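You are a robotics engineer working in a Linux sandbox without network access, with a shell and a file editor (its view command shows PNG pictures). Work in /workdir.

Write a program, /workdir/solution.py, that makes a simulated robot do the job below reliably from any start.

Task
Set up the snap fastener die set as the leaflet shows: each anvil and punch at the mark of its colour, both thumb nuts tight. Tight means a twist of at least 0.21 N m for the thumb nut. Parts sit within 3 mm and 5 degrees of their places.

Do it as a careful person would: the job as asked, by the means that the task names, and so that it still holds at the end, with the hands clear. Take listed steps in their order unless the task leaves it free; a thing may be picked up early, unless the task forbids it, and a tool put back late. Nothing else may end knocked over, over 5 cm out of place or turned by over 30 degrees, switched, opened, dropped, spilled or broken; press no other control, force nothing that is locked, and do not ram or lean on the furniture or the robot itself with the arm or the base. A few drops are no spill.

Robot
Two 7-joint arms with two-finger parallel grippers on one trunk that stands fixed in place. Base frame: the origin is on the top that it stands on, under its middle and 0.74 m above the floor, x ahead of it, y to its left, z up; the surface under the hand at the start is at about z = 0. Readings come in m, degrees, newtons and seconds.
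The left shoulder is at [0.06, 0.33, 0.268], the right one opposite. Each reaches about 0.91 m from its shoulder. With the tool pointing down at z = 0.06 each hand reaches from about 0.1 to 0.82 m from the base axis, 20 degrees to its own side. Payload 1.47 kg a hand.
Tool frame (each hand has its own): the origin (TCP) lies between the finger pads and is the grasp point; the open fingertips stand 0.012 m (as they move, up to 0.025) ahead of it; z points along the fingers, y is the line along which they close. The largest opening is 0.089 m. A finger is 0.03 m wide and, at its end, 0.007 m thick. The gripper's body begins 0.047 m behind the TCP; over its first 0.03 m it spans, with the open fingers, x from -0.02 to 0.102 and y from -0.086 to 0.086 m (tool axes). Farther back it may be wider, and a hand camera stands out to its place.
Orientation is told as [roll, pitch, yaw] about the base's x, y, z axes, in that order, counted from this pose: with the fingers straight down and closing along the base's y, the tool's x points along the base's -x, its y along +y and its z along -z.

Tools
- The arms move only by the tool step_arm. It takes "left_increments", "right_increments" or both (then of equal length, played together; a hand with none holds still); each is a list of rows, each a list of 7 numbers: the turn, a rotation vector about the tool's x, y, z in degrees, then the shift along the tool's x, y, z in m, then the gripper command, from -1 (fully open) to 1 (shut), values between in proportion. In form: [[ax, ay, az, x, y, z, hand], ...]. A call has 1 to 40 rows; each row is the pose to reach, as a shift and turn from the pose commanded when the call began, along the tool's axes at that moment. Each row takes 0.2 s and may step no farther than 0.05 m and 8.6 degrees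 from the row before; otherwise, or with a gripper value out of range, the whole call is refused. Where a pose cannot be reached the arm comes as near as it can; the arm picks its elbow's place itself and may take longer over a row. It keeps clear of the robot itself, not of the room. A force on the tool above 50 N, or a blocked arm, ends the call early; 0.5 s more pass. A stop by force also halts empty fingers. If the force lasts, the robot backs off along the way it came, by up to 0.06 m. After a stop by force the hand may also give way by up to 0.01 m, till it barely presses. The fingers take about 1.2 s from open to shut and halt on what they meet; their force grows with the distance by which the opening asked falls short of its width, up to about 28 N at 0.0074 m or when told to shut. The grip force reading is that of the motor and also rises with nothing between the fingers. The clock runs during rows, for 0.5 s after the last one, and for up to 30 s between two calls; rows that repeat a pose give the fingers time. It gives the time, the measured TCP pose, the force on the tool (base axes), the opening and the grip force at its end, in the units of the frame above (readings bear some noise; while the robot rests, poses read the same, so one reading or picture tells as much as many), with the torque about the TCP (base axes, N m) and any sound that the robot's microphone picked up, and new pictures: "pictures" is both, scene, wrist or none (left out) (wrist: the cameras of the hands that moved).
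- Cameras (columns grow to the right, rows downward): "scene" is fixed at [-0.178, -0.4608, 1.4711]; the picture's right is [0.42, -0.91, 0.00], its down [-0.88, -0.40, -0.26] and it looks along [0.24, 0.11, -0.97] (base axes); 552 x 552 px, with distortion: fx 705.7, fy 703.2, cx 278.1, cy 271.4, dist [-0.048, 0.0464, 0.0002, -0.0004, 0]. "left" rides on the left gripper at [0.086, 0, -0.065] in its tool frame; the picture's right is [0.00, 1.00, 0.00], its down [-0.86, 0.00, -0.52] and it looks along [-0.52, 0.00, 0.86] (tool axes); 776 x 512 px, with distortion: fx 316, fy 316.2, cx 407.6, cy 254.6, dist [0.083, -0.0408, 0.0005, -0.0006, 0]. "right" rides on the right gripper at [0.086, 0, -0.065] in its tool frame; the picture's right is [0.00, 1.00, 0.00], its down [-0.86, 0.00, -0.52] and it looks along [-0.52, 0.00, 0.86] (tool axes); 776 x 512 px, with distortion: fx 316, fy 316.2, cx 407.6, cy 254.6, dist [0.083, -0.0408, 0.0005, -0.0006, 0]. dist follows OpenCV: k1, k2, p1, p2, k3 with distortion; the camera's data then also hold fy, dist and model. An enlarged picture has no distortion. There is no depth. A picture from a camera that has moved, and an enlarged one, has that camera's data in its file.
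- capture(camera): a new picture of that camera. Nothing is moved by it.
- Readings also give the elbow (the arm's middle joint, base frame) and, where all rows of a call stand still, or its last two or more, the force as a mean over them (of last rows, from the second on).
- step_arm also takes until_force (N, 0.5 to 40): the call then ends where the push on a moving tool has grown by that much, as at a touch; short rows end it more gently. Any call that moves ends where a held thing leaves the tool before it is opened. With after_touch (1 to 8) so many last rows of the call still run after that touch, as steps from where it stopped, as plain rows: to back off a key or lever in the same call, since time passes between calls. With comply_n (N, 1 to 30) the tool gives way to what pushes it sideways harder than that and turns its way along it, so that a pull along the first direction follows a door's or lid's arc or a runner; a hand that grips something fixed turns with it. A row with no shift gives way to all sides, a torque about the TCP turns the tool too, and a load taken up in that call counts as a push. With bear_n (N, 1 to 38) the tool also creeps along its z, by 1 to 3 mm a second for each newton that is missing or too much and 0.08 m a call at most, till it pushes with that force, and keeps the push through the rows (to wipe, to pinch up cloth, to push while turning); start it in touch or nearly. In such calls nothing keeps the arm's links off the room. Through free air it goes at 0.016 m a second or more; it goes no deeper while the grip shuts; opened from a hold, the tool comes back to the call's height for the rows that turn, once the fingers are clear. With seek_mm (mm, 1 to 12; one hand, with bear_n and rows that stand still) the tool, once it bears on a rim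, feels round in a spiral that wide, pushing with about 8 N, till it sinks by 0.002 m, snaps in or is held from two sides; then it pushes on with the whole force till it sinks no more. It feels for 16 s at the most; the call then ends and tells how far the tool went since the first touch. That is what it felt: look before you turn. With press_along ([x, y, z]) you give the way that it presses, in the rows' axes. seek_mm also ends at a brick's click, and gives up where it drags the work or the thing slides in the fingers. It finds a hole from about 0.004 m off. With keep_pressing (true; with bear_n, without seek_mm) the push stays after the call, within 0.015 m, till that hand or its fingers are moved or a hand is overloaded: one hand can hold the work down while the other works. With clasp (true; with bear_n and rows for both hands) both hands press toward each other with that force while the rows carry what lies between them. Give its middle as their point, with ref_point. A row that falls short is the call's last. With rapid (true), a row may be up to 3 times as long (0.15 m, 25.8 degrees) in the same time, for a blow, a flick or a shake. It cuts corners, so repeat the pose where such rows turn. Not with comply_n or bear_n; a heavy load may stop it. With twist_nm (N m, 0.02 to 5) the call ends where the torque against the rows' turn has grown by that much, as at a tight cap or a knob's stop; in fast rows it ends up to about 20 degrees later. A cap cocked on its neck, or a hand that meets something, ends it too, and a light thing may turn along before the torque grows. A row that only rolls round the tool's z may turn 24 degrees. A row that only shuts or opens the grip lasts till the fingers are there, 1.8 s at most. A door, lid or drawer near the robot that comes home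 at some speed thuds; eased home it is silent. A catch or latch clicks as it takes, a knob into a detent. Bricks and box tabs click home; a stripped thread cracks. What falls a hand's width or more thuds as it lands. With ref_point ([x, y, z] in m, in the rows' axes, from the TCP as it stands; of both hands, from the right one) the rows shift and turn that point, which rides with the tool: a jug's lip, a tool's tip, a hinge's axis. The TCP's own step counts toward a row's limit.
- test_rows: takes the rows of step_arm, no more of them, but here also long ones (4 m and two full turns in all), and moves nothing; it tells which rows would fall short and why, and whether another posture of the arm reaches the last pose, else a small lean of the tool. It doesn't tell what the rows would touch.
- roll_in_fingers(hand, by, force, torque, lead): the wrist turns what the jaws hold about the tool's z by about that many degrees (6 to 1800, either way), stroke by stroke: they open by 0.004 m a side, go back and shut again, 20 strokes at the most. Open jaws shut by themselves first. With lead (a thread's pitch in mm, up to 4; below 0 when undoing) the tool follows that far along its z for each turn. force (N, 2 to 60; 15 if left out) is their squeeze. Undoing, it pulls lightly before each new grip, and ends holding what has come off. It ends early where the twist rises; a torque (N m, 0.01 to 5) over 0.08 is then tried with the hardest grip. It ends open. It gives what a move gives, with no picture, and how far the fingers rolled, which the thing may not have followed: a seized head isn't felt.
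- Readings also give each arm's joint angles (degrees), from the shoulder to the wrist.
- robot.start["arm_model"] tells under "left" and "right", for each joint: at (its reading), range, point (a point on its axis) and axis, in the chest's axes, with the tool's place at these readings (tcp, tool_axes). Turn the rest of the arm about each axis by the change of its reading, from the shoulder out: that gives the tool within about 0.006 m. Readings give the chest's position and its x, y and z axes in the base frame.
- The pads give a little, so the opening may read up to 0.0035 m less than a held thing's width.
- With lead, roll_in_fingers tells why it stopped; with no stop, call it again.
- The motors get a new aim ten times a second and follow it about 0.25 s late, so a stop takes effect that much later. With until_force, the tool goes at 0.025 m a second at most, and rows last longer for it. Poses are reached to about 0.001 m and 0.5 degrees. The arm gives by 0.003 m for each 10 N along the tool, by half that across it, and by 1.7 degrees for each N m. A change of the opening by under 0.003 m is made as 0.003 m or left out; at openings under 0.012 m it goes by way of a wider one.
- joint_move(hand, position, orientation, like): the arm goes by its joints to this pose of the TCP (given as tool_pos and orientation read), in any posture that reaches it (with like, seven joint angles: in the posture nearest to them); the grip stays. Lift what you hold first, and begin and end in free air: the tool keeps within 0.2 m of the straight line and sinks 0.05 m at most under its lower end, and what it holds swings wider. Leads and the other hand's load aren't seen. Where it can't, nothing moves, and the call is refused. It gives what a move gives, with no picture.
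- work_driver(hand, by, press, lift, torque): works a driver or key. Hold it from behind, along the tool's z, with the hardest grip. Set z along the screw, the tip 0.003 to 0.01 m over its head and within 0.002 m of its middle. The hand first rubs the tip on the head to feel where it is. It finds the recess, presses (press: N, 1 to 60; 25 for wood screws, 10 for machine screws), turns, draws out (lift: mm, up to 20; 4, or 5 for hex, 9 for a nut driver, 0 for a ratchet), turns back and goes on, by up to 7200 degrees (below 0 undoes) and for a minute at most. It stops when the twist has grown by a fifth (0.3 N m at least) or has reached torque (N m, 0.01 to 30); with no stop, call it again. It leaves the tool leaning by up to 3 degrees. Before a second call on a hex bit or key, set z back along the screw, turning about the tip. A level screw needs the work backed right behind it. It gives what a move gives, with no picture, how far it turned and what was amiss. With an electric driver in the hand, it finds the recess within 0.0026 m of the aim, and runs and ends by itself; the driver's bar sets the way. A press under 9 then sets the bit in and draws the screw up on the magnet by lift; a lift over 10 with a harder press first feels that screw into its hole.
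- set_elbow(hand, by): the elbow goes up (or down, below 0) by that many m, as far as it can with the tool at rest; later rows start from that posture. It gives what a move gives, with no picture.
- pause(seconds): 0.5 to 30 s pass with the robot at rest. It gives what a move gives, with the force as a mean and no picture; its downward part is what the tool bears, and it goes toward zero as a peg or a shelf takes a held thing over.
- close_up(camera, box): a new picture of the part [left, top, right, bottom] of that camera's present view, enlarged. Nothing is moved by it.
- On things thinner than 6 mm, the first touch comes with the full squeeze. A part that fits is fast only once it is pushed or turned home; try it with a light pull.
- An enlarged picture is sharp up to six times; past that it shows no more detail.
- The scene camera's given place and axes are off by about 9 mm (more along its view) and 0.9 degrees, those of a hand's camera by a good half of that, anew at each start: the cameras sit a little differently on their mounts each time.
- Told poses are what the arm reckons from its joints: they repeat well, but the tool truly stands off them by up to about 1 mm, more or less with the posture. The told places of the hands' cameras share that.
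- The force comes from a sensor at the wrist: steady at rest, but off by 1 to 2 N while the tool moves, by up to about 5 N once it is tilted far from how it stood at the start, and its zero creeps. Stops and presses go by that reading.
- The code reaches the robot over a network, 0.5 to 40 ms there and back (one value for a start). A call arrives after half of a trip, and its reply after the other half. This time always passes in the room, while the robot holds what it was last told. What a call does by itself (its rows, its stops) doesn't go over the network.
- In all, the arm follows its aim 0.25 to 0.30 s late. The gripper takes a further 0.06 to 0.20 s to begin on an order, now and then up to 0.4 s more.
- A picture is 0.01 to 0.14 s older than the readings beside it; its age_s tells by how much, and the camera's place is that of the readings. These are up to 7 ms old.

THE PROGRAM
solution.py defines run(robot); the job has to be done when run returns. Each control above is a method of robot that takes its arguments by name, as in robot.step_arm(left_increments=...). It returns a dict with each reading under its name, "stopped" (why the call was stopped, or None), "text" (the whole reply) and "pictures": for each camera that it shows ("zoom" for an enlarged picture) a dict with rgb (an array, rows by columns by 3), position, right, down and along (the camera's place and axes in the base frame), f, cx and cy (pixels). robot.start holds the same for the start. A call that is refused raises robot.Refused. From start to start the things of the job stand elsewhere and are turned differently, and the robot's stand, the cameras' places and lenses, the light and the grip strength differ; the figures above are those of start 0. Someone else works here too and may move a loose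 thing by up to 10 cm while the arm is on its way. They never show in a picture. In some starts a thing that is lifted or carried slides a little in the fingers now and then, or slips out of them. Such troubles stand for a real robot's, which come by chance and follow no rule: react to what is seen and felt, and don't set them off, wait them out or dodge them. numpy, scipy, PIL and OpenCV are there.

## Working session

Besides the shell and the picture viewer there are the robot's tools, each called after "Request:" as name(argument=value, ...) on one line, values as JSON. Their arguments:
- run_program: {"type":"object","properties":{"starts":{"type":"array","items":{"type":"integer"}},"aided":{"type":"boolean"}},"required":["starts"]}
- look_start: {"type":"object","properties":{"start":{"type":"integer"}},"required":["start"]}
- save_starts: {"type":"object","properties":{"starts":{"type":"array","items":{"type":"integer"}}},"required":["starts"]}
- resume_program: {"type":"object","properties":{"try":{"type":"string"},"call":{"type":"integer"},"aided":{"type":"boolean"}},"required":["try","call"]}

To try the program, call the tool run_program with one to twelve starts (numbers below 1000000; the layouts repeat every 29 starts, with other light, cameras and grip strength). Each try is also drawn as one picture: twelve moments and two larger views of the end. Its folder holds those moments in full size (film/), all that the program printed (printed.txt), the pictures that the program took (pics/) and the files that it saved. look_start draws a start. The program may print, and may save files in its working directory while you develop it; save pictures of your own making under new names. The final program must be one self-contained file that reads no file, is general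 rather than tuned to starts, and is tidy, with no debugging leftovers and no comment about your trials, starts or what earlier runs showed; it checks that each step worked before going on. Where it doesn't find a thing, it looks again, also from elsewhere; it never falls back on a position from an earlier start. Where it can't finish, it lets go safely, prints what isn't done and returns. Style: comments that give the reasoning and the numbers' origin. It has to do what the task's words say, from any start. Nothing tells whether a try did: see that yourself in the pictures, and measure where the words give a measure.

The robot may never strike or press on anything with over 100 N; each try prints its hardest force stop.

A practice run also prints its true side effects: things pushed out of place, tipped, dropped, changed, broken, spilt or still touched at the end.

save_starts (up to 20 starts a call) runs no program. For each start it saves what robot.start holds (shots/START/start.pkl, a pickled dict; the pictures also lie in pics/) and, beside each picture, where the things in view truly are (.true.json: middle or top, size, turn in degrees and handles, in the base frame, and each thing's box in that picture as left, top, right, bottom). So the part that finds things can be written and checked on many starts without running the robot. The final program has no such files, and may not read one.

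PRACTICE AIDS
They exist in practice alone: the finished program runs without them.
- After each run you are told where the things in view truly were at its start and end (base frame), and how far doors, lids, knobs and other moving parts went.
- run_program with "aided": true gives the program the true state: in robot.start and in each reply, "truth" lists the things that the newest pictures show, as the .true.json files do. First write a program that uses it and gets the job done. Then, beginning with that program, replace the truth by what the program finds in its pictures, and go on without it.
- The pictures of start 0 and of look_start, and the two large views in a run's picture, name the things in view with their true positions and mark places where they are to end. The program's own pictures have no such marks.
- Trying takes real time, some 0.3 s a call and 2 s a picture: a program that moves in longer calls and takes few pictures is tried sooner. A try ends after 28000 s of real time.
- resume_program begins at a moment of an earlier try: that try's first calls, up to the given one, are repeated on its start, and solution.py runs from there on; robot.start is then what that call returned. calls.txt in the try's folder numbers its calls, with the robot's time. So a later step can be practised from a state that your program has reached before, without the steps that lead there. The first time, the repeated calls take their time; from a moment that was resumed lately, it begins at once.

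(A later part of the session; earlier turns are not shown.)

```bash
cd /workdir && cat src/g_find.py src/h_bench.py
```

```text
# ---------------------------------------------------------------------------------------------
# Finding things in pictures.
# ---------------------------------------------------------------------------------------------

COARSE = np.array([10, 5, 2.5, 1.2]) * MM       # reaches for a fit that starts from a rough guess
# How freely a fit may turn (degrees) and shift (mm) a long thing: across it, along it and upward.
UPRIGHT, TUMBLED = (0, 0, 4, 8, 8, 0.2), (8, 8, 4, 8, 8, 6)


def in_area(points):
    """Whether points lie on the table in front of the robot, within the arms' reach."""
    return (np.abs(points[..., 0] - 0.31) < 0.4) & (np.abs(points[..., 1]) < 0.85)


def find_leaflet(views):
    """The leaflet is the place where a sheet of its size is full of print and its border bare."""
    sheet = carry(LEAFLET_LEAN, [(0, y, z) for y in np.linspace(-0.19, 0.19, 11)
                                 for z in np.linspace(0.025, 0.2, 6)])
    border = [(-0.015, y, 0) for y in np.linspace(-0.2, 0.2, 9)]
    border += [(0.5 * z, y, z) for y in (-0.23, 0.23) for z in (0.02, 0.05, 0.08, 0.11)]
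    places = np.array([(x, y, 0) for x in np.arange(0.35, 0.7, 0.015) for y in np.arange(-0.5, 0.5, 0.02)])
    points = places[:, None] + np.r_[sheet, border]
    printed, shown = np.zeros((2,) + points.shape[:2])
    for view in views:
        spread = cv2.morphologyEx(view.tone.mean(2), cv2.MORPH_GRADIENT, np.ones((3, 3)))
        pixels = view.project(points)
        seen = view.shows(points.reshape(-1, 3)).reshape(points.shape[:2])
        printed += seen * sample(cv2.blur(np.float32(spread > 0.08), (13, 13)), pixels)
        shown += seen
    share = printed / (shown + 0.5)
    score = share[:, :len(sheet)].mean(1) - share[:, len(sheet):].mean(1)
    # That place is good to 4 cm. The sheet's edges and the printed frames of its rows settle it.
    paper = Shape([box(0, 420, (0, 305))], [box(0, 402, (9, 99)), box(0, 402, (188, 275))])
    feet = [shift(*places[np.argmax(score)] + (x, y, 0)) @ turn('z', yaw) for yaw in (-2, 2)
            for x in np.arange(-0.01, 0.05, 0.01) for y in np.arange(-0.03, 0.04, 0.015)]
    T, _ = max((fit_edges(Body(paper, foot @ LEAFLET_LEAN), views, [], (0, 0, 2, 8, 8, 0), foot, COARSE)
                for foot in feet), key=lambda fit: fit[1])
    return Body(LEAFLET, T) if score.max() > 0.15 else None


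def colour_share(body, colour, views, known):
    """The share of the body's visible surface that has the colour it should. On an anvil or a
    punch only the head is coloured, and the steel shank counts as much as the head."""
    local = body.shape.skin[::1 + len(body.shape.skin) // 300]
    steel = (local[:, 2] < body.shape.mid[0, 2] - body.shape.half[0, 2] - MM) & (colour in DIE_COLOURS)
    points = carry(body.T, local)
    shown = np.array([view.shows(points, [body, *known]) for view in views])
    right = np.array([view.has(colour, points) != steel for view in views])
    return right[shown & ~steel].sum() / ((shown & ~steel).sum() + 1) * (
        right[shown & steel].sum() + 2) / ((shown & steel).sum() + 2)


def restless(body, known):
    """How much it counts against a pose that it reaches into the table or rests on nothing."""
    points = carry(body.T, body.shape.skin)
    off = max(-points[:, 2].min(), clearance(known, points).min())
    return np.clip(0.06 * (off / MM - 1.5), 0, 0.3)


def best_fit(shape, colour, guesses, views, known, sigma=UPRIGHT):
    """Of these rough poses of a long thing, the one that fits best, if it fits well."""
    def rated(T, reaches):
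        points = carry(T, shape.skin[::20]) + MM * UP
        best = sorted(views, key=lambda view: -view.shows(points, known).sum() * view.scale(T[:3, 3]))[:3]
        T, share = fit_edges(Body(shape, T), best, known, sigma, level(points.mean(0), T[:3, 1]), reaches)
        if clearance(known, carry(T, shape.skin[::5])).min() < -6.5 * MM:
            return 0, T
        share *= min(0.3 + colour_share(Body(shape, T), colour, best, known), 1)
        return share - restless(Body(shape, T), known) * (sigma is TUMBLED), T

    tried = []
    for T in guesses:
        if in_area(T[:3, 3]) and not any(
                norm(T[:3, 3] - other[:3, 3]) < 5 * MM and abs(T[:3, 1] @ other[:3, 1]) > 0.996
                and T[:3, 2] @ other[:3, 2] > 0.98 for other in tried):
            tried.append(T)
    fits = sorted((rated(T, COARSE) for T in tried), key=lambda fit: -fit[0])[:3]
    # A fit can catch on a shadow or a neighbour, so the best ones start again from all round.
    fits += [rated(T @ shift(x, y), COARSE[1:]) for _, T in fits
             for x in (-0.015, -0.006, 0, 0.006, 0.015) for y in (-0.008, 0, 0.008)]
    score, T = max(fits, key=lambda fit: fit[0], default=(0, None))
    log('   best fit', colour, round(float(score), 2), len(tried), T is not None and six(T))  # DEV
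    return T if score > 0.55 else None


def long_patches(views, colour, z, length, known):
    """Poses on the table along the patches of a colour that are about this long."""
    for view in views:
        for points, _ in view.blobs(colour, z):
            middle, size, degrees = cv2.minAreaRect(np.float32(points[:, :2]))
            if 0.6 < max(size) / length < 1.5 and view.shows(points, known).mean() > 0.7:
                yield shift(*middle) @ turn('z', degrees + 90 * (size[0] > size[1]))


def hole_pairs(views, z, spacing, known):
    """Poses on the table midway between two holes that lie this far apart at height z."""
    for view in views:
        holes = np.reshape([points.mean(0) for points, area in view.blobs('hole', z)
                            if 12 < area / MM ** 2 < 220 and np.ptp(points, axis=0).max() < 0.02], (-1, 3))
        holes = holes[in_area(holes)]
        for a, b in itertools.combinations(holes[view.shows(holes, known)], 2):
            if abs(norm(a - b) - spacing) < 3 * MM:
                yield level((a + b) / 2 * (1, 1, 0), b - a)


def tumbled_bars(kind, views, known):
    """Poses of a bar, rolled onto any of its sides, along the straight edges of about its length
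    that belong to no known thing."""
    length, corners = 2 * kind.shape.high[1], kind.shape.skin[kind.shape.skin[:, 1] == kind.shape.high[1]]
    rolls = {FENCE: (0, 90), PLATE: (0, 170, 190), GUARD: (0, 35, 65, 90, 115, 145)}[kind]
    for view in views:
        grey = cv2.normalize(view.tone.mean(2), None, 0, 255, cv2.NORM_MINMAX, cv2.CV_8U)
        segments = cv2.createLineSegmentDetector().detect(grey)[0]
        for a, b in view.at_height(segments, 0.01).reshape(-1, 2, 3):
            line = np.linspace(a, b, 7)
            if not (0.5 < norm(b - a) / length < 1.2 and in_area(line).all()
                    and view.shows(line, known).mean() > 0.7 and np.median(clearance(known, line)) > 4 * MM):
                continue
            spare = max(length - norm(b - a), 0) / 2
            for roll, y in itertools.product(rolls, (-spare, spare) if spare > 6 * MM else [0]):
                section = carry(turn('y', roll), corners)
                for x in (section[:, 0].min(), section[:, 0].max()):
                    yield (level((a + b) / 2 * (1, 1, 0), b - a) @ shift(-x, y, -section[:, 2].min())
                           @ turn('y', roll))


def round_places(views, colour, known):
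    """Where a small thing of this colour may be that is none of the known ones, likeliest first.
    The rays through its patches meet there, in the open and not on some surface."""
    rays = [np.reshape([unit(points.mean(0) - view.eye) for points, area in view.blobs(colour, 0.012)
                        if (200 if colour == 'black' else 60) < area / MM ** 2 < 1800], (-1, 3))
            for view in views]
    heights = np.arange(-0.006, 0.13, 0.002)[:, None]
    rated = []
    for view, ray in ((view, ray) for view, some in zip(views, rays) for ray in some if ray[2] < -0.3):
        points = view.eye + ray * (heights - view.eye[2]) / ray[2]
        if not in_area(points[0]):
            continue
        score = -np.abs(heights[:, 0] - 0.012)          # with no other view, it lies on the table
        for other, some in zip(views, rays):
            if norm(other.eye - view.eye) > 0.05:
                miss = norm(np.cross((points - other.eye)[:, None], some), axis=-1).min(1, initial=1)
                score += np.exp(-0.5 * (miss / (4 * MM)) ** 2)
                score -= 0.5 * (other.shows(points, known) & ~other.has(colour, points))
        best = [np.argmax(score)]
        if score.max() > -0.6 and view.shows(points[best], known) and clearance(known, points[best]) > 4 * MM:
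            rated.append((score.max(), points[best[0]]))
    places = []
    for _, point in sorted(rated, key=lambda item: -item[0]):
        if all(norm(point - place) > 0.018 for place in places):
            places.append(point)
    return places


def axes_all_round():
    """Directions about 20 degrees apart, straight up and down among them."""
    return [carry(turn('yz', tilt, heading), UP) for tilt in np.linspace(0, 180, 11)
            for heading in np.linspace(0, 360, int(1 + 17.5 * np.sin(np.radians(tilt))), endpoint=False)]


def refit(part, views, known, sigma=(5, 5, 5, 3, 3, 3), frame=None):
    """Fit a part that is about where it was last seen. Returns its score, from 0 to 1."""
    frame = pose(part.middle) if frame is None else frame
    part.T, share = fit_edges(part, views, known, sigma, frame, np.array([4, 2, 1, 0.6]) * MM)
    return share * min(0.4 + colour_share(part, part.colour, views, known), 1)


def straighten(part):
    """Give a round part the frame whose x is level. One that is within a fit's error of
    upright is upright."""
    if part.kind.is_round:
        if part.kind.flip is not None and part.T[2, 2] < 0:
            part.T = part.T @ part.kind.flip
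        axis = part.T[:3, 2] if abs(part.T[2, 2]) < 0.998 else UP * np.sign(part.T[2, 2])
        part.T = along(axis, part.middle) @ shift(*-part.kind.middle)
    return part


def sunken(part, known):
    """Whether a round part's coloured body lies inside some known thing, as it does when a painted
    mark is taken for it. A pillar or a shank in its bore is too little of it to count."""
    skin = part.shape.skin[part.shape.skin[:, 2] >= part.kind.zones[0, 0]]
    return np.mean(clearance(known, carry(part.T, skin)) < -3.5 * MM) > 0.1


def identify(kinds, colour, middles, views, known):
    """The round part, in whatever attitude, whose coloured body is about at one of these
    places; or None."""
    rated = []
    for middle in middles:
        rough = []
        for kind, axis in itertools.product(kinds, axes_all_round()):
            part = Part(kind, colour, along(axis, middle) @ shift(*-kind.middle))
            if (kind.flip is None or axis[2] > -0.01) and part.points[:, 2].min() > -0.012:
                part.T, share = fit_edges(part, views, known, (8, 8, 0, 2.5, 2.5, 2.5),
                                          along(axis, middle), (4 * MM,))
                rough.append((share, part))
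        rough.sort(key=lambda item: -item[0])
        rated += [(refit(part, views, known) - restless(part, known) - sunken(part, known), part)
                  for _, part in rough[:12]]
        rated.sort(key=lambda item: -item[0])
        if rated and rated[0][0] > 0.66:
            break
    log('   identify', colour, [(p.kind.name, round(float(s), 2), round(float(angle(p.T[:3, 2], UP)))) for s, p in rated[:6]])  # DEV
    return straighten(rated[0][1]) if rated and rated[0][0] > 0.5 else None


# ---------------------------------------------------------------------------------------------
# The bench: what is known of the table, and the looks that keep it up to date.
# ---------------------------------------------------------------------------------------------

HEADINGS = np.arange(-180, 180, 20)


class Bench:
    def __init__(self, robot):
        self.fixtures, self.parts = [STAND, UNSEEN], []
        self.shoe = self.marks = None
        self.arms = [Arm(robot, name, self.obstacles) for name in ('left', 'right')]
        self.arms[0].other, self.arms[1].other = self.arms[::-1]
        self.chance = np.random.default_rng(0)

    def obstacles(self, *but):
        held = [arm.held for arm in self.arms]
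        return self.fixtures + [part for part in self.parts if part not in held and part not in but]

    def park(self, arm):
        """Out to its own side and high above the table, where it hides and hinders nothing. With
        the hand 0.4 m from the shoulder the upper arm stands upright; nearer, the elbow would
        lean in over the table."""
        place = np.array([0.1, 0.73 * arm.side, 0.33])
        if norm(arm.T[:3, 3] - place) > 0.01:
            arm.travel_to_any([shift(*place) @ turn('z', -yaw * arm.side) @ DOWN for yaw in (120, 150)])
            arm.parked = arm.T, arm.q

    def use(self, arm):
        """Clear the way for one arm. The two reckon the shoe's place up to 1.5 mm apart."""
        self.park(arm.other)
        if arm.shoe is not None:
            self.place_shoe(arm.shoe)
        return arm

    def place_shoe(self, T):
        change = T @ inv(self.shoe.T)
        for body in [self.shoe, *(part for part in self.parts if part.seat is not None)]:
            body.T = change @ body.T

    def arms_for(self, point):
        """Both arms, the one better placed for this point first. Right beside its own base an
        arm is cramped, and a parked one is woken only for a real gain."""
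        def cost(arm):
            distance = norm((point - arm.chain.shoulder)[:2])
            return max(distance, 0.6 - 2 * distance) + 0.12 * arm.is_out

        return sorted(self.arms, key=cost)

    def overview(self, arm, x, y):
        """A whole picture from 0.42 m above a point, the fingers toward the far side if it may be."""
        self.use(arm).travel_to_any([viewpoint(np.array([x, y, 0]), 0.42, 8, h) for h in HEADINGS],
                                    np.abs(HEADINGS))
        return arm.picture()

    def overviews(self, places):
        """Overviews of those places (x, y) that an arm can get above."""
        views = []
        for x, y in places:
            for arm in self.arms_for(np.array([x + 0.15, y, 0])):
                with contextlib.suppress(Trouble):
                    views.append(self.overview(arm, x, y))
                    break
        return views

    def calibrate(self, arm):
        """Find the shoe, and look at it from all sides to learn where this hand's camera sits."""
        views, found = [], None
        for y in (self.shoe.T[1, 3] if self.shoe else 0, -0.15, 0.15, -0.3, 0.3):
            with contextlib.suppress(Trouble):
                views.append(self.overview(arm, 0.25, y))
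                if found := spot_shoe(views[-1]):
                    break
        if not found:
            raise Trouble('the shoe is not to be seen')
        middle, sightings = found[0][:3, 3], []
        aside = np.arange(-45, 46, 15)
        for heading, slant in ((0, 20), (90, 35), (180, 20), (270, 35), (45, 15), (315, 15), (135, 15),
                               (225, 15), (0, 35), (90, 15), (270, 15)):
            with contextlib.suppress(Trouble):
                arm.travel_to_any([viewpoint(middle, 0.3, slant, heading + h) for h in aside], 2 * abs(aside))
                view = arm.picture(cuboid(middle, (0.075, 0.15, 0.01)))
                if found := spot_shoe(view):
                    sightings.append((view, inv(view.T) @ found[0]))
                    self.marks = found[1]
            if len(sightings) >= 4:
                shoe, misfits = calibrate(arm, sightings)
                log(arm.name, 'shoe', shoe[:3, 3], 'misfit', misfits.max(), self.marks)  # DEV
                if misfits.max() < 1.5 * MM:        # the tool itself is off by up to 1 mm
                    arm.shoe, self.shoe = shoe, self.shoe or Body(SHOE, shoe)
                    return views
                if len(sightings) > 4:
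                    del sightings[np.argmax(misfits)]
        raise Trouble(f'the {arm.name} camera could not be calibrated')

    def survey_places(self, scatter=0.0):
        """Places from which the table is seen to 0.6 m either side of the shoe, left side first."""
        places = [(0.42, 0.08), (0.42, 0.33), (0.2, 0.33), (0.2, -0.2), (0.2, -0.42), (0.42, -0.42),
                  (0.42, -0.17)]
        return places + self.chance.uniform(-scatter, scatter, (7, 2)) + (0, self.shoe.T[1, 3])

    def survey(self):
        """Calibrate both cameras and find everything on the table."""
        left, right = self.arms
        with contextlib.suppress(Trouble):
            self.park(right)
        views = self.calibrate(left) + self.overviews(self.survey_places()[:3])
        views += self.calibrate(right) + self.overviews(self.survey_places()[3:])
        while not (leaflet := find_leaflet(views)):
            if len(views) > 25:
                raise Trouble('the leaflet is not to be seen')
            views += self.overviews(self.survey_places(0.08))
        self.fixtures = [STAND, self.shoe, leaflet, Body(WALL, shift(leaflet.T[0, 3]))]
        for shape in RACKS[::-1]:
            guesses = long_patches(views, 'wood', 0.85 * shape.high[2], 0.15, [leaflet])
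            T = best_fit(shape, 'wood', guesses, views, self.fixtures)
            self.fixtures += [] if T is None else [Body(shape, T)]
        self.find_missing(views)

    def look_closely(self, middle, points):
        """Enlarged pictures of these points: two, from 45 degrees apart, as far as that can be had.
        What hides the middle counts most, a long thing is best seen from its side, and chance
        keeps a second look from repeating the first."""
        screens = [body for body in self.obstacles() if body.distance(middle[None]) > 3 * MM]
        targets = [some[clearance(screens, some) > 0] for some in (points, cuboid(middle, 8 * MM))]
        screens += [Balls(*(array[arm.chain.link < 2] for array in (arm.chain.middles, arm.chain.radii)))
                    for arm in self.arms]
        stands = ((0.24, 5), (0.24, 18), (0.24, 30), (0.24, 45), (0.32, 25), (0.32, 55))
        tools = np.array([viewpoint(middle, distance + 0.4 * np.ptp(points, axis=0).max(), slant, heading)
                          for distance, slant in stands for heading in HEADINGS])
        eyes = carry(tools, [CAMERA])[:, 0]
        costs = self.chance.uniform(0, 40, len(tools)) + 500 * norm(eyes - middle, axis=1)
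        spreads, axes = np.linalg.eigh(np.cov(points.T))
        costs += 400 * (1 - spreads[1] / spreads[2]) * (unit(eyes - middle) @ axes[:, 2]) ** 2
        for some, weight in zip(targets, (300, 900)):
            hidden = [np.any([body.hides(some, eye) for body in screens], 0).sum() for eye in eyes]
            costs += weight * np.array(hidden) / max(len(some), 1)
        views = []
        for arm in self.arms_for(middle):
            with contextlib.suppress(Trouble):
                while len(views) < 2:
                    apart = angle(eyes - middle, views[0].eye - middle if views else UP)
                    extra = 12 * np.maximum(45 - apart, 0) if views else 60 * (apart < 20)
                    suits = apart > 15 * len(views)
                    self.use(arm).travel_to_any(tools[suits], (costs + extra)[suits])
                    views.append(arm.picture(points))
        if not views:
            raise NoWay('no hand can get a view of it')
        return views

    def missing(self, colour):
        """The kinds of which a part of this colour is unaccounted for."""
        return [kind for kind in STEPS if colour in kind.colours
                and sum(part.kind is kind and part.colour == colour for part in self.parts)
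                < len(kind.seats) // len(kind.colours)]

    @property
    def holder(self):
        return next((body for body in self.fixtures if body.shape is HOLDER), None)

    def examine_bar(self, kind, guesses, sigma):
        """Look closely at a bar that may be in one of these poses, and note it if so. Under an
        upright guard is its holder."""
        points = carry(np.array(guesses), kind.shape.skin[::10]).reshape(-1, 3)
        with contextlib.suppress(Trouble):
            views = self.look_closely(points.mean(0), points)
            T = best_fit(kind.shape, kind.colours[0], guesses, views, self.obstacles(), sigma)
            if T is None:
                return
            self.parts.append(Part(kind, kind.colours[0], T))
            if kind is GUARD and sigma is UPRIGHT and not self.holder:
                foot = level(T[:3, 3] * (1, 1, 0), T[:3, 1])
                T, _ = fit_edges(Body(HOLDER, foot), views, self.obstacles(), (0, 0, 0.5, 1, 5, 0), foot,
                                 COARSE[1:])
                self.fixtures.append(Body(HOLDER, T))

    def find_bars(self, views, tumbled):
        """A bar that stands as it should shows by its colour or by its two holes. One that may
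        have fallen is searched for by its edges, and seen from near in every attitude."""
        for kind, hints in ((GUARD, functools.partial(long_patches, views, 'yellow', 0.045, 0.14)),
                            (PLATE, functools.partial(hole_pairs, views, 0.014, 0.2)),
                            (FENCE, functools.partial(hole_pairs, views, 0.016, 0.11))):
            colour, known = kind.colours[0], self.obstacles()
            if kind not in self.missing(colour):
                continue
            guesses = [shift(z=HOLDER_FLOOR * (kind is GUARD)) @ T for T in hints(known)]
            if (T := best_fit(kind.shape, colour, guesses, views, known)) is not None:
                self.examine_bar(kind, [T], UPRIGHT)
            if tumbled and kind in self.missing(colour):
                guesses += tumbled_bars(kind, views, known)
                if (T := best_fit(kind.shape, colour, guesses, views, known, TUMBLED)) is not None:
                    axis = pose((kind.shape.low + kind.shape.high) / 2)
                    rolls = (0,) if kind is GUARD else (0, 90, 180, 270)
                    attitudes = [T @ axis @ turn('y', roll) @ inv(axis) for roll in rolls]
                    self.examine_bar(kind, attitudes, TUMBLED)

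    def examine(self, colour, places):
        """Look closely at places near one another where a round part of this colour may be, and
        note it if so."""
        kinds = [kind for kind in self.missing(colour) if kind.is_round]
        reach, middle = 0.045 if PUNCH in kinds else 0.025, np.mean(places, 0)
        views = self.look_closely(middle, np.vstack([cuboid(place + 0.01 * UP, (reach, reach, 0.02))
                                                     for place in places]))
        known = self.obstacles()
        nearer = [place for place in round_places(views, colour, known) if norm(place - middle) < 0.03]
        part = identify(kinds, colour, [*nearer[:2], *places], views, known)
        log('examine', colour, places[0], nearer, part)  # DEV
        self.parts += [part] if part else []

    def find_missing(self, views, tumbled=False):
        """Look for the parts that are unaccounted for, where these pictures hint at them."""
        self.find_bars(views, tumbled)
        colours = ('red', 'green', 'blue', 'yellow', 'orange', 'black')
        hints = {colour: round_places(views, colour, self.obstacles())[:6]
                 for colour in colours if self.missing(colour)}
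        # In each round, as many of the likeliest places as parts are lacking, beginning on the
        # side of the arm that is at work.
        while due := [(colour, hints[colour].pop(0)) for colour in hints
                      for _ in range(self.lacking(colour)) if hints[colour]]:
            for colour, place in sorted(due, key=lambda hint: hint[1][1], reverse=not self.arms[0].is_out):
                if self.lacking(colour) and clearance(self.obstacles(), place[None]) > 3 * MM:
                    with contextlib.suppress(Trouble):
                        self.examine(colour, [place])

    def lacking(self, colour):
        kinds = [kind for kind in self.missing(colour) if kind.is_round]
        return (sum(len(kind.seats) // len(kind.colours) for kind in kinds)
                - sum(part.kind in kinds and part.colour == colour for part in self.parts))

    def forget_gone(self, parts, views):
        """Forget those of the parts that these pictures should show and do not."""
        for part in parts:
            known = self.obstacles(part)
            enough = 0.7 if part.seat is None else 0.35         # a seat hides up to half of a part
            best = sorted((view for view in views if view.shows(part.points, known).mean() > enough),
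                          key=lambda view: norm(view.eye - part.middle))[:3]
            if best and refit(Part(part.kind, part.colour, part.T), best, known, np.ones(6)) < 0.3:
                log('  gone', part)  # DEV
                self.parts.remove(part)

    def review(self, places):
        """Look the table over from these places: forget the loose parts that are no longer where
        they were, and search for all that are unaccounted for."""
        views = self.overviews(places)
        self.forget_gone([part for part in self.parts if part.seat is None], views)
        self.find_missing(views, tumbled=True)

    def complete(self):
        return len(self.parts) == sum(len(kind.seats) for kind in STEPS)

    def find_again(self, part, guesses=()):
        """Search for a part whose pose is in doubt: first at these poses, then round about its
        last place, then on the whole table."""
        self.parts.remove(part)
        with contextlib.suppress(Trouble):
            if guesses and part.kind.is_round:
                self.examine(part.colour, [carry(T, part.kind.middle) for T in guesses])
            elif guesses:
                self.examine_bar(part.kind, guesses, TUMBLED)
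        for places in (part.middle[:2] + np.array([(0, 0), (-0.08, 0.13), (-0.08, -0.13)]),
                       self.survey_places(0.03)):
            if not self.complete():
                self.review(places)
```

```bash
cd /workdir && cat src/i_grip.py src/k_job.py src/l_main.py
```

```text
# ---------------------------------------------------------------------------------------------
# Choosing grips. Costs are on one scale with the arm's degrees of joint travel: 100 is a real
# drawback. Every choice is checked against the hand's shape and the things around.
# ---------------------------------------------------------------------------------------------

APPROACH = 0.06                 # the last stretch to a grip runs this far along the fingers
GAPS = (7 * MM, 3.5 * MM)       # room between each pad and the part: usual, and in a narrow place
TIP_ROOM = 0.7 * MM             # between the fingertips and the table
HANDOVER_COST, ASIDE_COST = 260, 520

# tool: the tool's pose in the part's frame. slant: degrees off coming straight down on its top.
Grip = collections.namedtuple('Grip', 'cost tool width slant')


def back(tools, by=APPROACH):
    return tools @ shift(z=-by)


def lean(tools):
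    """Degrees by which the fingers are off pointing straight down."""
    return angle(tools[..., :3, 2], -UP)


def pinches(kind):
    """The pairs of faces that the pads can press on, as (frame midway between them, extent along
    the frame's z, width, slants to try). A fallen bar can also be taken by its top and bottom."""
    slants = range(-170, 181, 10) if kind.is_round else range(-30, 31, 10)
    upside_down = range(150, 211, 10) if kind is PLATE else []
    for low, high, width in kind.zones:
        frame = pose((low + high) / 2 * UP, [[0, 1, 0], [1, 0, 0], [0, 0, -1]])
        yield frame, high - low, width, [*slants, *upside_down]
    if kind in (FENCE, GUARD):
        half_width, _, height = kind.shape.high
        yield pose(height / 2 * UP, [[0, 0, 1], [1, 0, 0], [0, 1, 0]]), 2 * half_width, height, slants


@functools.cache
def grips(kind):
    """All sound ways to pinch a part across its length, cheapest first."""
    found = []
    for frame, extent, width, slants in pinches(kind):
        # Where the pads can touch: along a line on a round part, all over the side of a bar.
        xs = [0] if kind.is_round else np.arange(-0.06, 0.061, 0.004)
        patch = np.array([(x, 0, z) for x in xs for z in np.arange(-extent / 2, extent / 2 + 1e-6, 0.5 * MM)])
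        tip, hand = fingertip(width), hand_shape(round(width / MM))
        wider = carry(inv(frame), kind.shape.skin)
        wider = wider[np.abs(wider[:, 1]) > width / 2 + MM]
        asides = np.arange(-28, 29, 4) if kind.is_round else np.arange(-40, 41, 10)
        offsets = np.array([shift(aside * MM, 0, depth * MM - tip)
                            for aside in asides for depth in np.arange(-6, 25, 1.5)])
        for slant in slants:
            for tool in turn('y', slant) @ offsets:
                # A pad is 30 mm wide; what lies within 2.5 mm of its edges does not count, except
                # on a thing so thin that only the very tips can reach it.
                touch = carry(inv(tool), patch)
                on = ((np.abs(touch[:, 0]) < 0.0125) & (touch[:, 2] > -0.01)
                      & (touch[:, 2] < tip - (2.5 if extent > 7 * MM else 0.5) * MM))
                length = np.ptp(patch[on, 2]) if on.any() else 0
                if length < min(4 * MM, extent / 2):
                    continue
                # The hand has to pass the part's wider portions on its way in.
                way_in = inv([tool, back(tool, 0.012), back(tool, 0.03)])
                if len(wider) and hand.distance(carry(way_in, wider)).min() < 1.2 * MM:
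                    continue
                middle, tool = touch[on].mean(0), frame @ tool
                lever = norm(carry(tool, middle) - kind.middle) * (1 if kind.is_round else 2)
                cost = (12 * max(min(extent - 3 * MM, 0.012) - length, 0) + 4 * abs(middle[0])
                        + 8 * max(middle[2] + 6 * MM - tip, 0) + 1.5 * (tip - middle[2]) + lever) / MM
                # Held by its shank, a part should have its head on the camera's side.
                if kind.is_round and width < kind.zones[0, 2] and carry(inv(tool), kind.middle)[0] < 0:
                    cost += 50
                found.append(Grip(cost, tool, width, round(lean(tool))))
    return sorted(found, key=lambda grip: grip.cost)


def hand_gap(tools, opening, bodies):
    """For each tool pose, how far the hand stays from the bodies and the table. The fingertips
    and a few other points are tried first, since they rule out most of what does not fit."""
    skin = hand_shape(round(opening / MM)).skin
    gaps = np.ones(len(tools))
    for points in (skin[skin[:, 2] > skin[:, 2].max() - MM][::2], skin[::19], skin):
        if (left := gaps > 0).any():
            gaps[left] = clearance(bodies, carry(tools[left], points)).min(-1)
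    return gaps


def crowding(gaps):
    """Poses are known to about a millimetre: less room than that is none, 5 mm is plenty."""
    return np.where(gaps < 1.2 * MM, np.inf, 7 * (np.maximum(5 * MM - gaps, 0) / MM) ** 2)


def near(bodies, point, reach=0.22):
    return [body for body in bodies if body.distance(point[None]) < reach]


def settings(arm, kind, grip, seat, bodies):
    """The ways for an arm to let a part go at its seat from this grip, as (cost, tool, drop).
    Once it is well on its way in, it may slide down the rest by itself."""
    tools, found = seat @ kind.twins @ grip.tool, []
    tools, bodies = tools[(lean(tools) < 63) & (arm.chain.strain(tools) < np.inf)], near(bodies, seat[:3, 3])
    for drop in np.array([0, 0.15, 0.3, 0.45]) * kind.entry:
        raised = shift(z=drop) @ tools
        gaps = hand_gap(raised, grip.width + 2 * GAPS[1], bodies)
        costs = crowding(gaps + 0.7 * MM) + 150 * drop / kind.entry + 2.5 * lean(tools)
        costs += arm.chain.strain(tools)
        found += [(cost, tool, drop) for cost, tool in zip(costs, tools) if cost < np.inf]
        tools = tools[gaps < 3 * MM]
    return sorted(found, key=lambda setting: setting[0])


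def takeovers(kind, giver, spare=0.5 * MM):
    """The grips from straight above its top in which the other hand, open and shut, has this much
    to spare beside the giving one. They are tried from the deepest on, till one has plenty."""
    high = shift(z=1)                                   # away from the table
    holder = [Body(hand_shape(round((giver.width + 2 * gap) / MM)), high @ giver.tool)
              for gap in (0, GAPS[1])]
    twins, found = kind.twins[::2 if kind.is_round else 1], []
    for grip in grips(kind):
        if grip.slant == 0 and grip.width == kind.zones[0, 2] and not (kind.is_round and grip.tool[1, 3]):
            tools = twins @ grip.tool
            gaps = np.minimum(hand_gap(high @ tools, grip.width + 2 * GAPS[0], holder[:1]),
                              hand_gap(high @ tools, grip.width, holder))
            extras = crowding(gaps - spare)
            found += [grip._replace(cost=grip.cost + extra, tool=tool)
                      for extra, tool in zip(extras, tools) if extra < np.inf]
            if extras.min() < 10:
                break
    return sorted(found, key=lambda taker: taker.cost)


def end_grips(part):
    """Upright grips on the two ends of a round part that lies close along a wall. They may be
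    up to 18 degrees askew, which is well within the pads' friction."""
    ends = carry(part.T, [0 * UP, part.shape.high[2] * UP])
    width = norm(ends[1] - ends[0])
    if part.kind.is_round and abs(part.T[2, 2]) < 0.3:
        height = max(ends[:, 2].min() - 6 * MM, 1.6 * MM) + fingertip(width)
        for skew, half, aside in itertools.product(range(-18, 19, 6), (0, 180), range(-12, 13, 3)):
            tool = (level((*ends.mean(0)[:2], height), ends[1] - ends[0]) @ turn('z', skew + half)
                    @ DOWN @ shift(aside * MM))
            if np.abs(carry(inv(tool), ends)[:, 0]).max() < 0.0135:
                yield Grip(80 + 4 * abs(skew) + 4 * abs(aside), inv(part.T) @ tool, width, 90)


def pickings(arm, part, seat, bodies):
    """Ways for an arm to take a part up, as (cost, grip, gap, what follows): it goes to its seat
    directly, or by way of the other hand, or it is first set aside in the open. They come in
    lists of about equal cost, the cheapest first."""
    kind, around = part.kind, near(bodies, part.middle)
    choice = grips(kind) + list(end_grips(part))
    tools = part.T @ kind.twins[:, None] @ np.array([grip.tool for grip in choice])
    costs, widths, slants = (np.array([getattr(grip, field) for grip in choice])
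                             for field in ('cost', 'width', 'slant'))
    sideways = np.arange(len(choice)) < len(grips(kind))
    # The pads should stand upright, so that both reach equally far down the part.
    costs = costs + 2 * lean(tools) + 200 * np.abs(tools[..., 2, 1])
    costs += np.maximum(arm.chain.strain(tools), arm.chain.strain(back(tools)))
    lowest = tools[..., 2, 3] + fingertip(widths) * tools[..., 2, 2] - 0.016 * np.abs(tools[..., 2, 0])
    # On a thing that lies flat a fit's error can use up the tips' room; the grasp restores it.
    possible = (lean(tools) < 47) & (lowest > min(TIP_ROOM, part.middle[2] - 3 * MM)) & (costs < np.inf)
    possible[1:, ~sideways] = False
    routes = {'aside': (ASIDE_COST, lean(tools) < 25)}
    if seat is not None:
        routes.update(direct=(2.5 * slants, sideways & (slants <= 60)), handover=(HANDOVER_COST, sideways))
    rated = []
    for route, (extra, suits) in routes.items():
        at = np.nonzero(possible & suits)
        rated += zip((costs + extra)[at], *at, itertools.repeat(route))
    rated.sort()

    def seating(hand, grip):
        return min((cost for cost, _, _ in settings(hand, kind, grip, seat, bodies)), default=np.inf)

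    @functools.cache
    def onward(number, route):
        grip = choice[number]
        if route == 'direct':
            return seating(arm, grip) - 2.5 * grip.slant
        if route == 'handover':
            takers = takeovers(kind, grip, 2 * MM)
            return takers[0].cost + seating(arm.other, takers[0]) if takers else np.inf
        return 0

    # The table is known better than any thing, so the fingertips may come 3 mm closer to it.
    lift, waiting, settled = shift(z=3 * MM), [], set()
    around = [Body(body.shape, lift @ body.T) for body in around]

    def bearing(twin, number, route):
        """Grips that differ only by a shift are alike for the arm; one good one of them will do."""
        return np.round(tools[twin, number, :3, :3], 2).tobytes(), widths[number], route

    untried = (item for item in rated if bearing(*item[1:]) not in settled)
    for batch in itertools.chain(batches(untried, 100), [[]]):
        for width in {widths[number] for _, _, number, _ in batch}:
            some = [item for item in batch if widths[item[2]] == width]
            at = lift @ np.array([tools[twin, number] for _, twin, number, _ in some])
            extras = np.array([crowding(hand_gap(at, width + 2 * gap, around)) + extra
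                               for gap, extra in zip(GAPS, (0, 45))])
            for (cost, twin, number, route), extra, gap in zip(some, extras.min(0), extras.argmin(0)):
                key = bearing(twin, number, route)
                if extra < np.inf and onward(number, route) < np.inf and key not in settled:
                    grip = choice[number]._replace(tool=kind.twins[twin] @ choice[number].tool)
                    waiting.append((cost + extra + onward(number, route), grip, GAPS[gap], route, key))
        waiting.sort(key=lambda item: item[0])
        while waiting and (not batch or waiting[0][0] + 30 <= batch[-1][0]):
            alike = {}
            for *way, key in waiting:
                if way[0] < waiting[0][0] + 70 and len(alike) < 24:
                    alike.setdefault(key, way)
            settled.update(alike)
            waiting = [item for item in waiting if item[-1] not in settled]
            yield list(alike.values())


def shoves(group, bodies):
    """Ways to push parts that no grip fits out into the open with the shut fingers, as (cost,
    tool at the start, tool at the end). Parts slide along a wall that they graze. Short of
    x = 0.27 m the arms' own bases get in a wide-open hand's way."""
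    points, hand = np.vstack([part.points for part in group]) + 2 * MM * UP, hand_shape(0)
    bodies = near(bodies, group[0].middle, 0.35)
    leans = [np.eye(4), *(turn(axis, degrees) for axis in 'xy' for degrees in (-20, 20))]
    for heading in range(0, 360, 15):
        moves = np.arange(0, 0.13, 3 * MM)[:, None] * turn('z', heading)[:3, 0]
        room = np.min([body.distance(points + moves[:, None]).min(1) for body in bodies], 0)
        grazed = min(room[0], 0) - np.minimum.accumulate(np.minimum(room, 0))
        costs = (9000 * np.maximum(0.035 - room, 0) + 500 * norm(moves, axis=1) + 25000 * grazed
                 + 2000 * np.maximum(0.27 - points[:, 0].mean() - moves[:, 0], 0)
                 + np.where(grazed < 6 * MM, 0, np.inf))
        far = 7 + np.argmin(costs[7:])                                          # 2 cm at the least
        for tilt, yaw, aside in itertools.product(leans, range(0, 360, 90), (0, -8 * MM, 8 * MM)):
            tool = shift(*points.mean(0)) @ turn('z', heading) @ shift(y=aside) @ tilt @ turn('z', yaw) @ DOWN
            tool = shift(z=points[:, 2].min() - carry(tool, hand.skin)[:, 2].min()) @ tool
            behind = costs[far] < np.inf and np.argmax(
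                Body(hand, tool).distance(points[::3] + moves[:, None]).min(1) > 4 * MM)
            if behind:
                path = np.array([pose(move - moves[behind]) @ tool for move in moves[:far + 2]])
                extra = crowding(hand_gap(np.r_[[back(path[0])], path[::3]], 0, bodies)).max()
                if extra < np.inf:
                    extra += 2 * lean(tool) + 4000 * abs(aside) + 30 * (yaw % 180 == 0)     # best broadside
                    yield costs[far] + extra, path[0], path[-1]


# ---------------------------------------------------------------------------------------------
# The job, in the leaflet's order.
# ---------------------------------------------------------------------------------------------

class Fitter(Handler):
    def __init__(self, robot):
        super().__init__(robot)
        self.tight = set()          # the numbers of the nuts that have reached their twist
        self.failures = []          # the places where a part's handling has begun and gone wrong

    def colour_for(self, kind, number):
        return self.marks[number] if len(kind.colours) > 1 else kind.colours[0]

    def seated(self, kind, number):
        return next((part for part in self.parts if part.kind is kind and part.seat == number), None)

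    def due(self):
        """The seats that are not done, as (kind, number)."""
        return [(kind, number) for kind in STEPS for number in range(len(kind.seats))
                if not self.seated(kind, number) or kind is NUT and number not in self.tight]

    def note_seated(self):
        """Count each part as seated that has been seen at a seat which is due for it."""
        for (kind, number), part in itertools.product(self.due(), self.parts):
            seat = self.shoe.T @ kind.seats[number]
            if (part.kind is kind and part.seat is None and part.colour == self.colour_for(kind, number)
                    and part.sits_at(seat)):
                part.T, part.seat = seat, number

    def inspect(self):
        """Look the set over. Only what lies loose on top of it can have been knocked off."""
        exposed = [part for part in self.parts
                   if part.seat is not None and part.kind in (SPRING, PUNCH, GUARD)]
        if exposed:
            points = np.vstack([part.points for part in exposed])
            with contextlib.suppress(Trouble):
                self.forget_gone(exposed, self.look_closely(points.mean(0), points))

    def setbacks(self, part):
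        return sum(norm(part.middle - place) < 0.01 for place in self.failures)

    def choose(self, kind, number):
        """The part to take for this seat. If none is known, the table is searched for one."""
        colour = self.colour_for(kind, number)
        for scatter in (0, 0.05, 0.08, 0.1):
            if parts := [part for part in self.parts
                         if part.kind is kind and part.colour == colour and part.seat is None]:
                return min(parts, key=lambda part: (self.setbacks(part), norm((part.T - self.shoe.T)[:3, 3])))
            self.review(self.survey_places(scatter))
        raise Stuck(f'the {colour} {kind.name} is nowhere to be seen')

    def hindrances(self, part):
        """The loose parts that are set aside before this one is taken: what has fallen onto the
        shoe and, once the part has proved hard to get at, what leaves no room for a finger."""
        loose = [other for other in self.parts if other.seat is None and other is not part]
        over_shoe = Body(Shape([box(120, 260, (0, 100))]), self.shoe.T)
        beside = [other for other in loose if other.kind is not GUARD and self.setbacks(other) < 2
                  and other.distance(part.points).min() < 0.02 * min(self.setbacks(part), 2)]
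        return ([other for other in loose if over_shoe.distance(other.middle) < 0]
                + sorted(beside, key=lambda other: other.distance(part.points).min()))

    def install(self, kind, number):
        """One attempt to get a part onto this seat, or to clear the way for that."""
        part, seat = self.choose(kind, number), self.shoe.T @ kind.seats[number]
        strays = self.hindrances(part)
        part, start = (strays or [part])[0], (strays or [part])[0].middle
        try:
            arm, route = self.pick(part, None if strays else seat, 100 * self.setbacks(part))
            if route == 'aside':
                self.set_aside(arm)
            else:
                arm = self.hand_over(arm) if route == 'handover' else arm
                self.insert(arm, number)
                if self.confirm(arm, part, kind.seats[number]):
                    return
        except Trouble as trouble:
            print(f'The {part}: {trouble}.')
            log('TROUBLE', part, trouble, traceback.format_exc().split('\n')[-5].strip())  # DEV
            checkpoint(self, 'trouble')  # DEV
            self.failures.append(start)
            self.free_hands()
            self.inspect()
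        # It is where it was let go, or somewhere on its way down to the seat, or it has fallen.
        above = norm((part.T - seat)[:2, 3]) < 0.02 and not strays
        guesses = [part.T] + [shift(z=z) @ seat for z in np.arange(0, kind.entry, 8 * MM) if above]
        known = self.obstacles(part)
        self.find_again(part, [T for T in guesses if restless(Body(part.shape, T), known) < 0.3])

    def assemble(self):
        attempts = collections.Counter()
        while due := self.due():
            # Within a step the order is free, and one part may be in the way of another.
            kind, number = min((seat for seat in due if seat[0] is due[0][0]), key=attempts.__getitem__)
            attempts[kind, number] += 1
            if attempts[kind, number] > 12:
                raise Stuck(f'the {kind.name} will not go to its place')
            checkpoint(self, f'{kind.name} {number}')  # DEV
            if nut := self.seated(kind, number):
                try:
                    self.tighten(nut, 100 * (attempts[kind, number] - 1))
                    self.tight.add(number)
                except Trouble as trouble:
                    print(f'The {nut}: {trouble}.')
                    log('TROUBLE', nut, trouble)  # DEV
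                    self.free_hands()
            else:
                self.install(kind, number)
                self.note_seated()
            if not self.due():
                self.inspect()

    def stand_clear(self):
        with contextlib.suppress(Stuck):
            self.free_hands()
        for arm in self.arms:
            with contextlib.suppress(Trouble):
                if arm.held:        # with no free place to be reached, it is set down where it is
                    arm.slide(shift(z=-arm.T[2, 3]) @ arm.aim, until_force=LIGHT_TOUCH)
                    self.let_go(arm)
                self.park(arm)


def run(robot):
    fitter = Fitter(robot)
    try:
        fitter.survey()
        fitter.assemble()
    except (Stuck, Trouble) as failure:
        print(f'Giving up: {failure}.')
    finally:
        fitter.stand_clear()
        undone = collections.Counter(kind.name for kind, _ in fitter.due())
        print('Not done: ' + ', '.join(f'{count} x {name}' for name, count in undone.items()) if undone
              else 'The die set is set up.')
```

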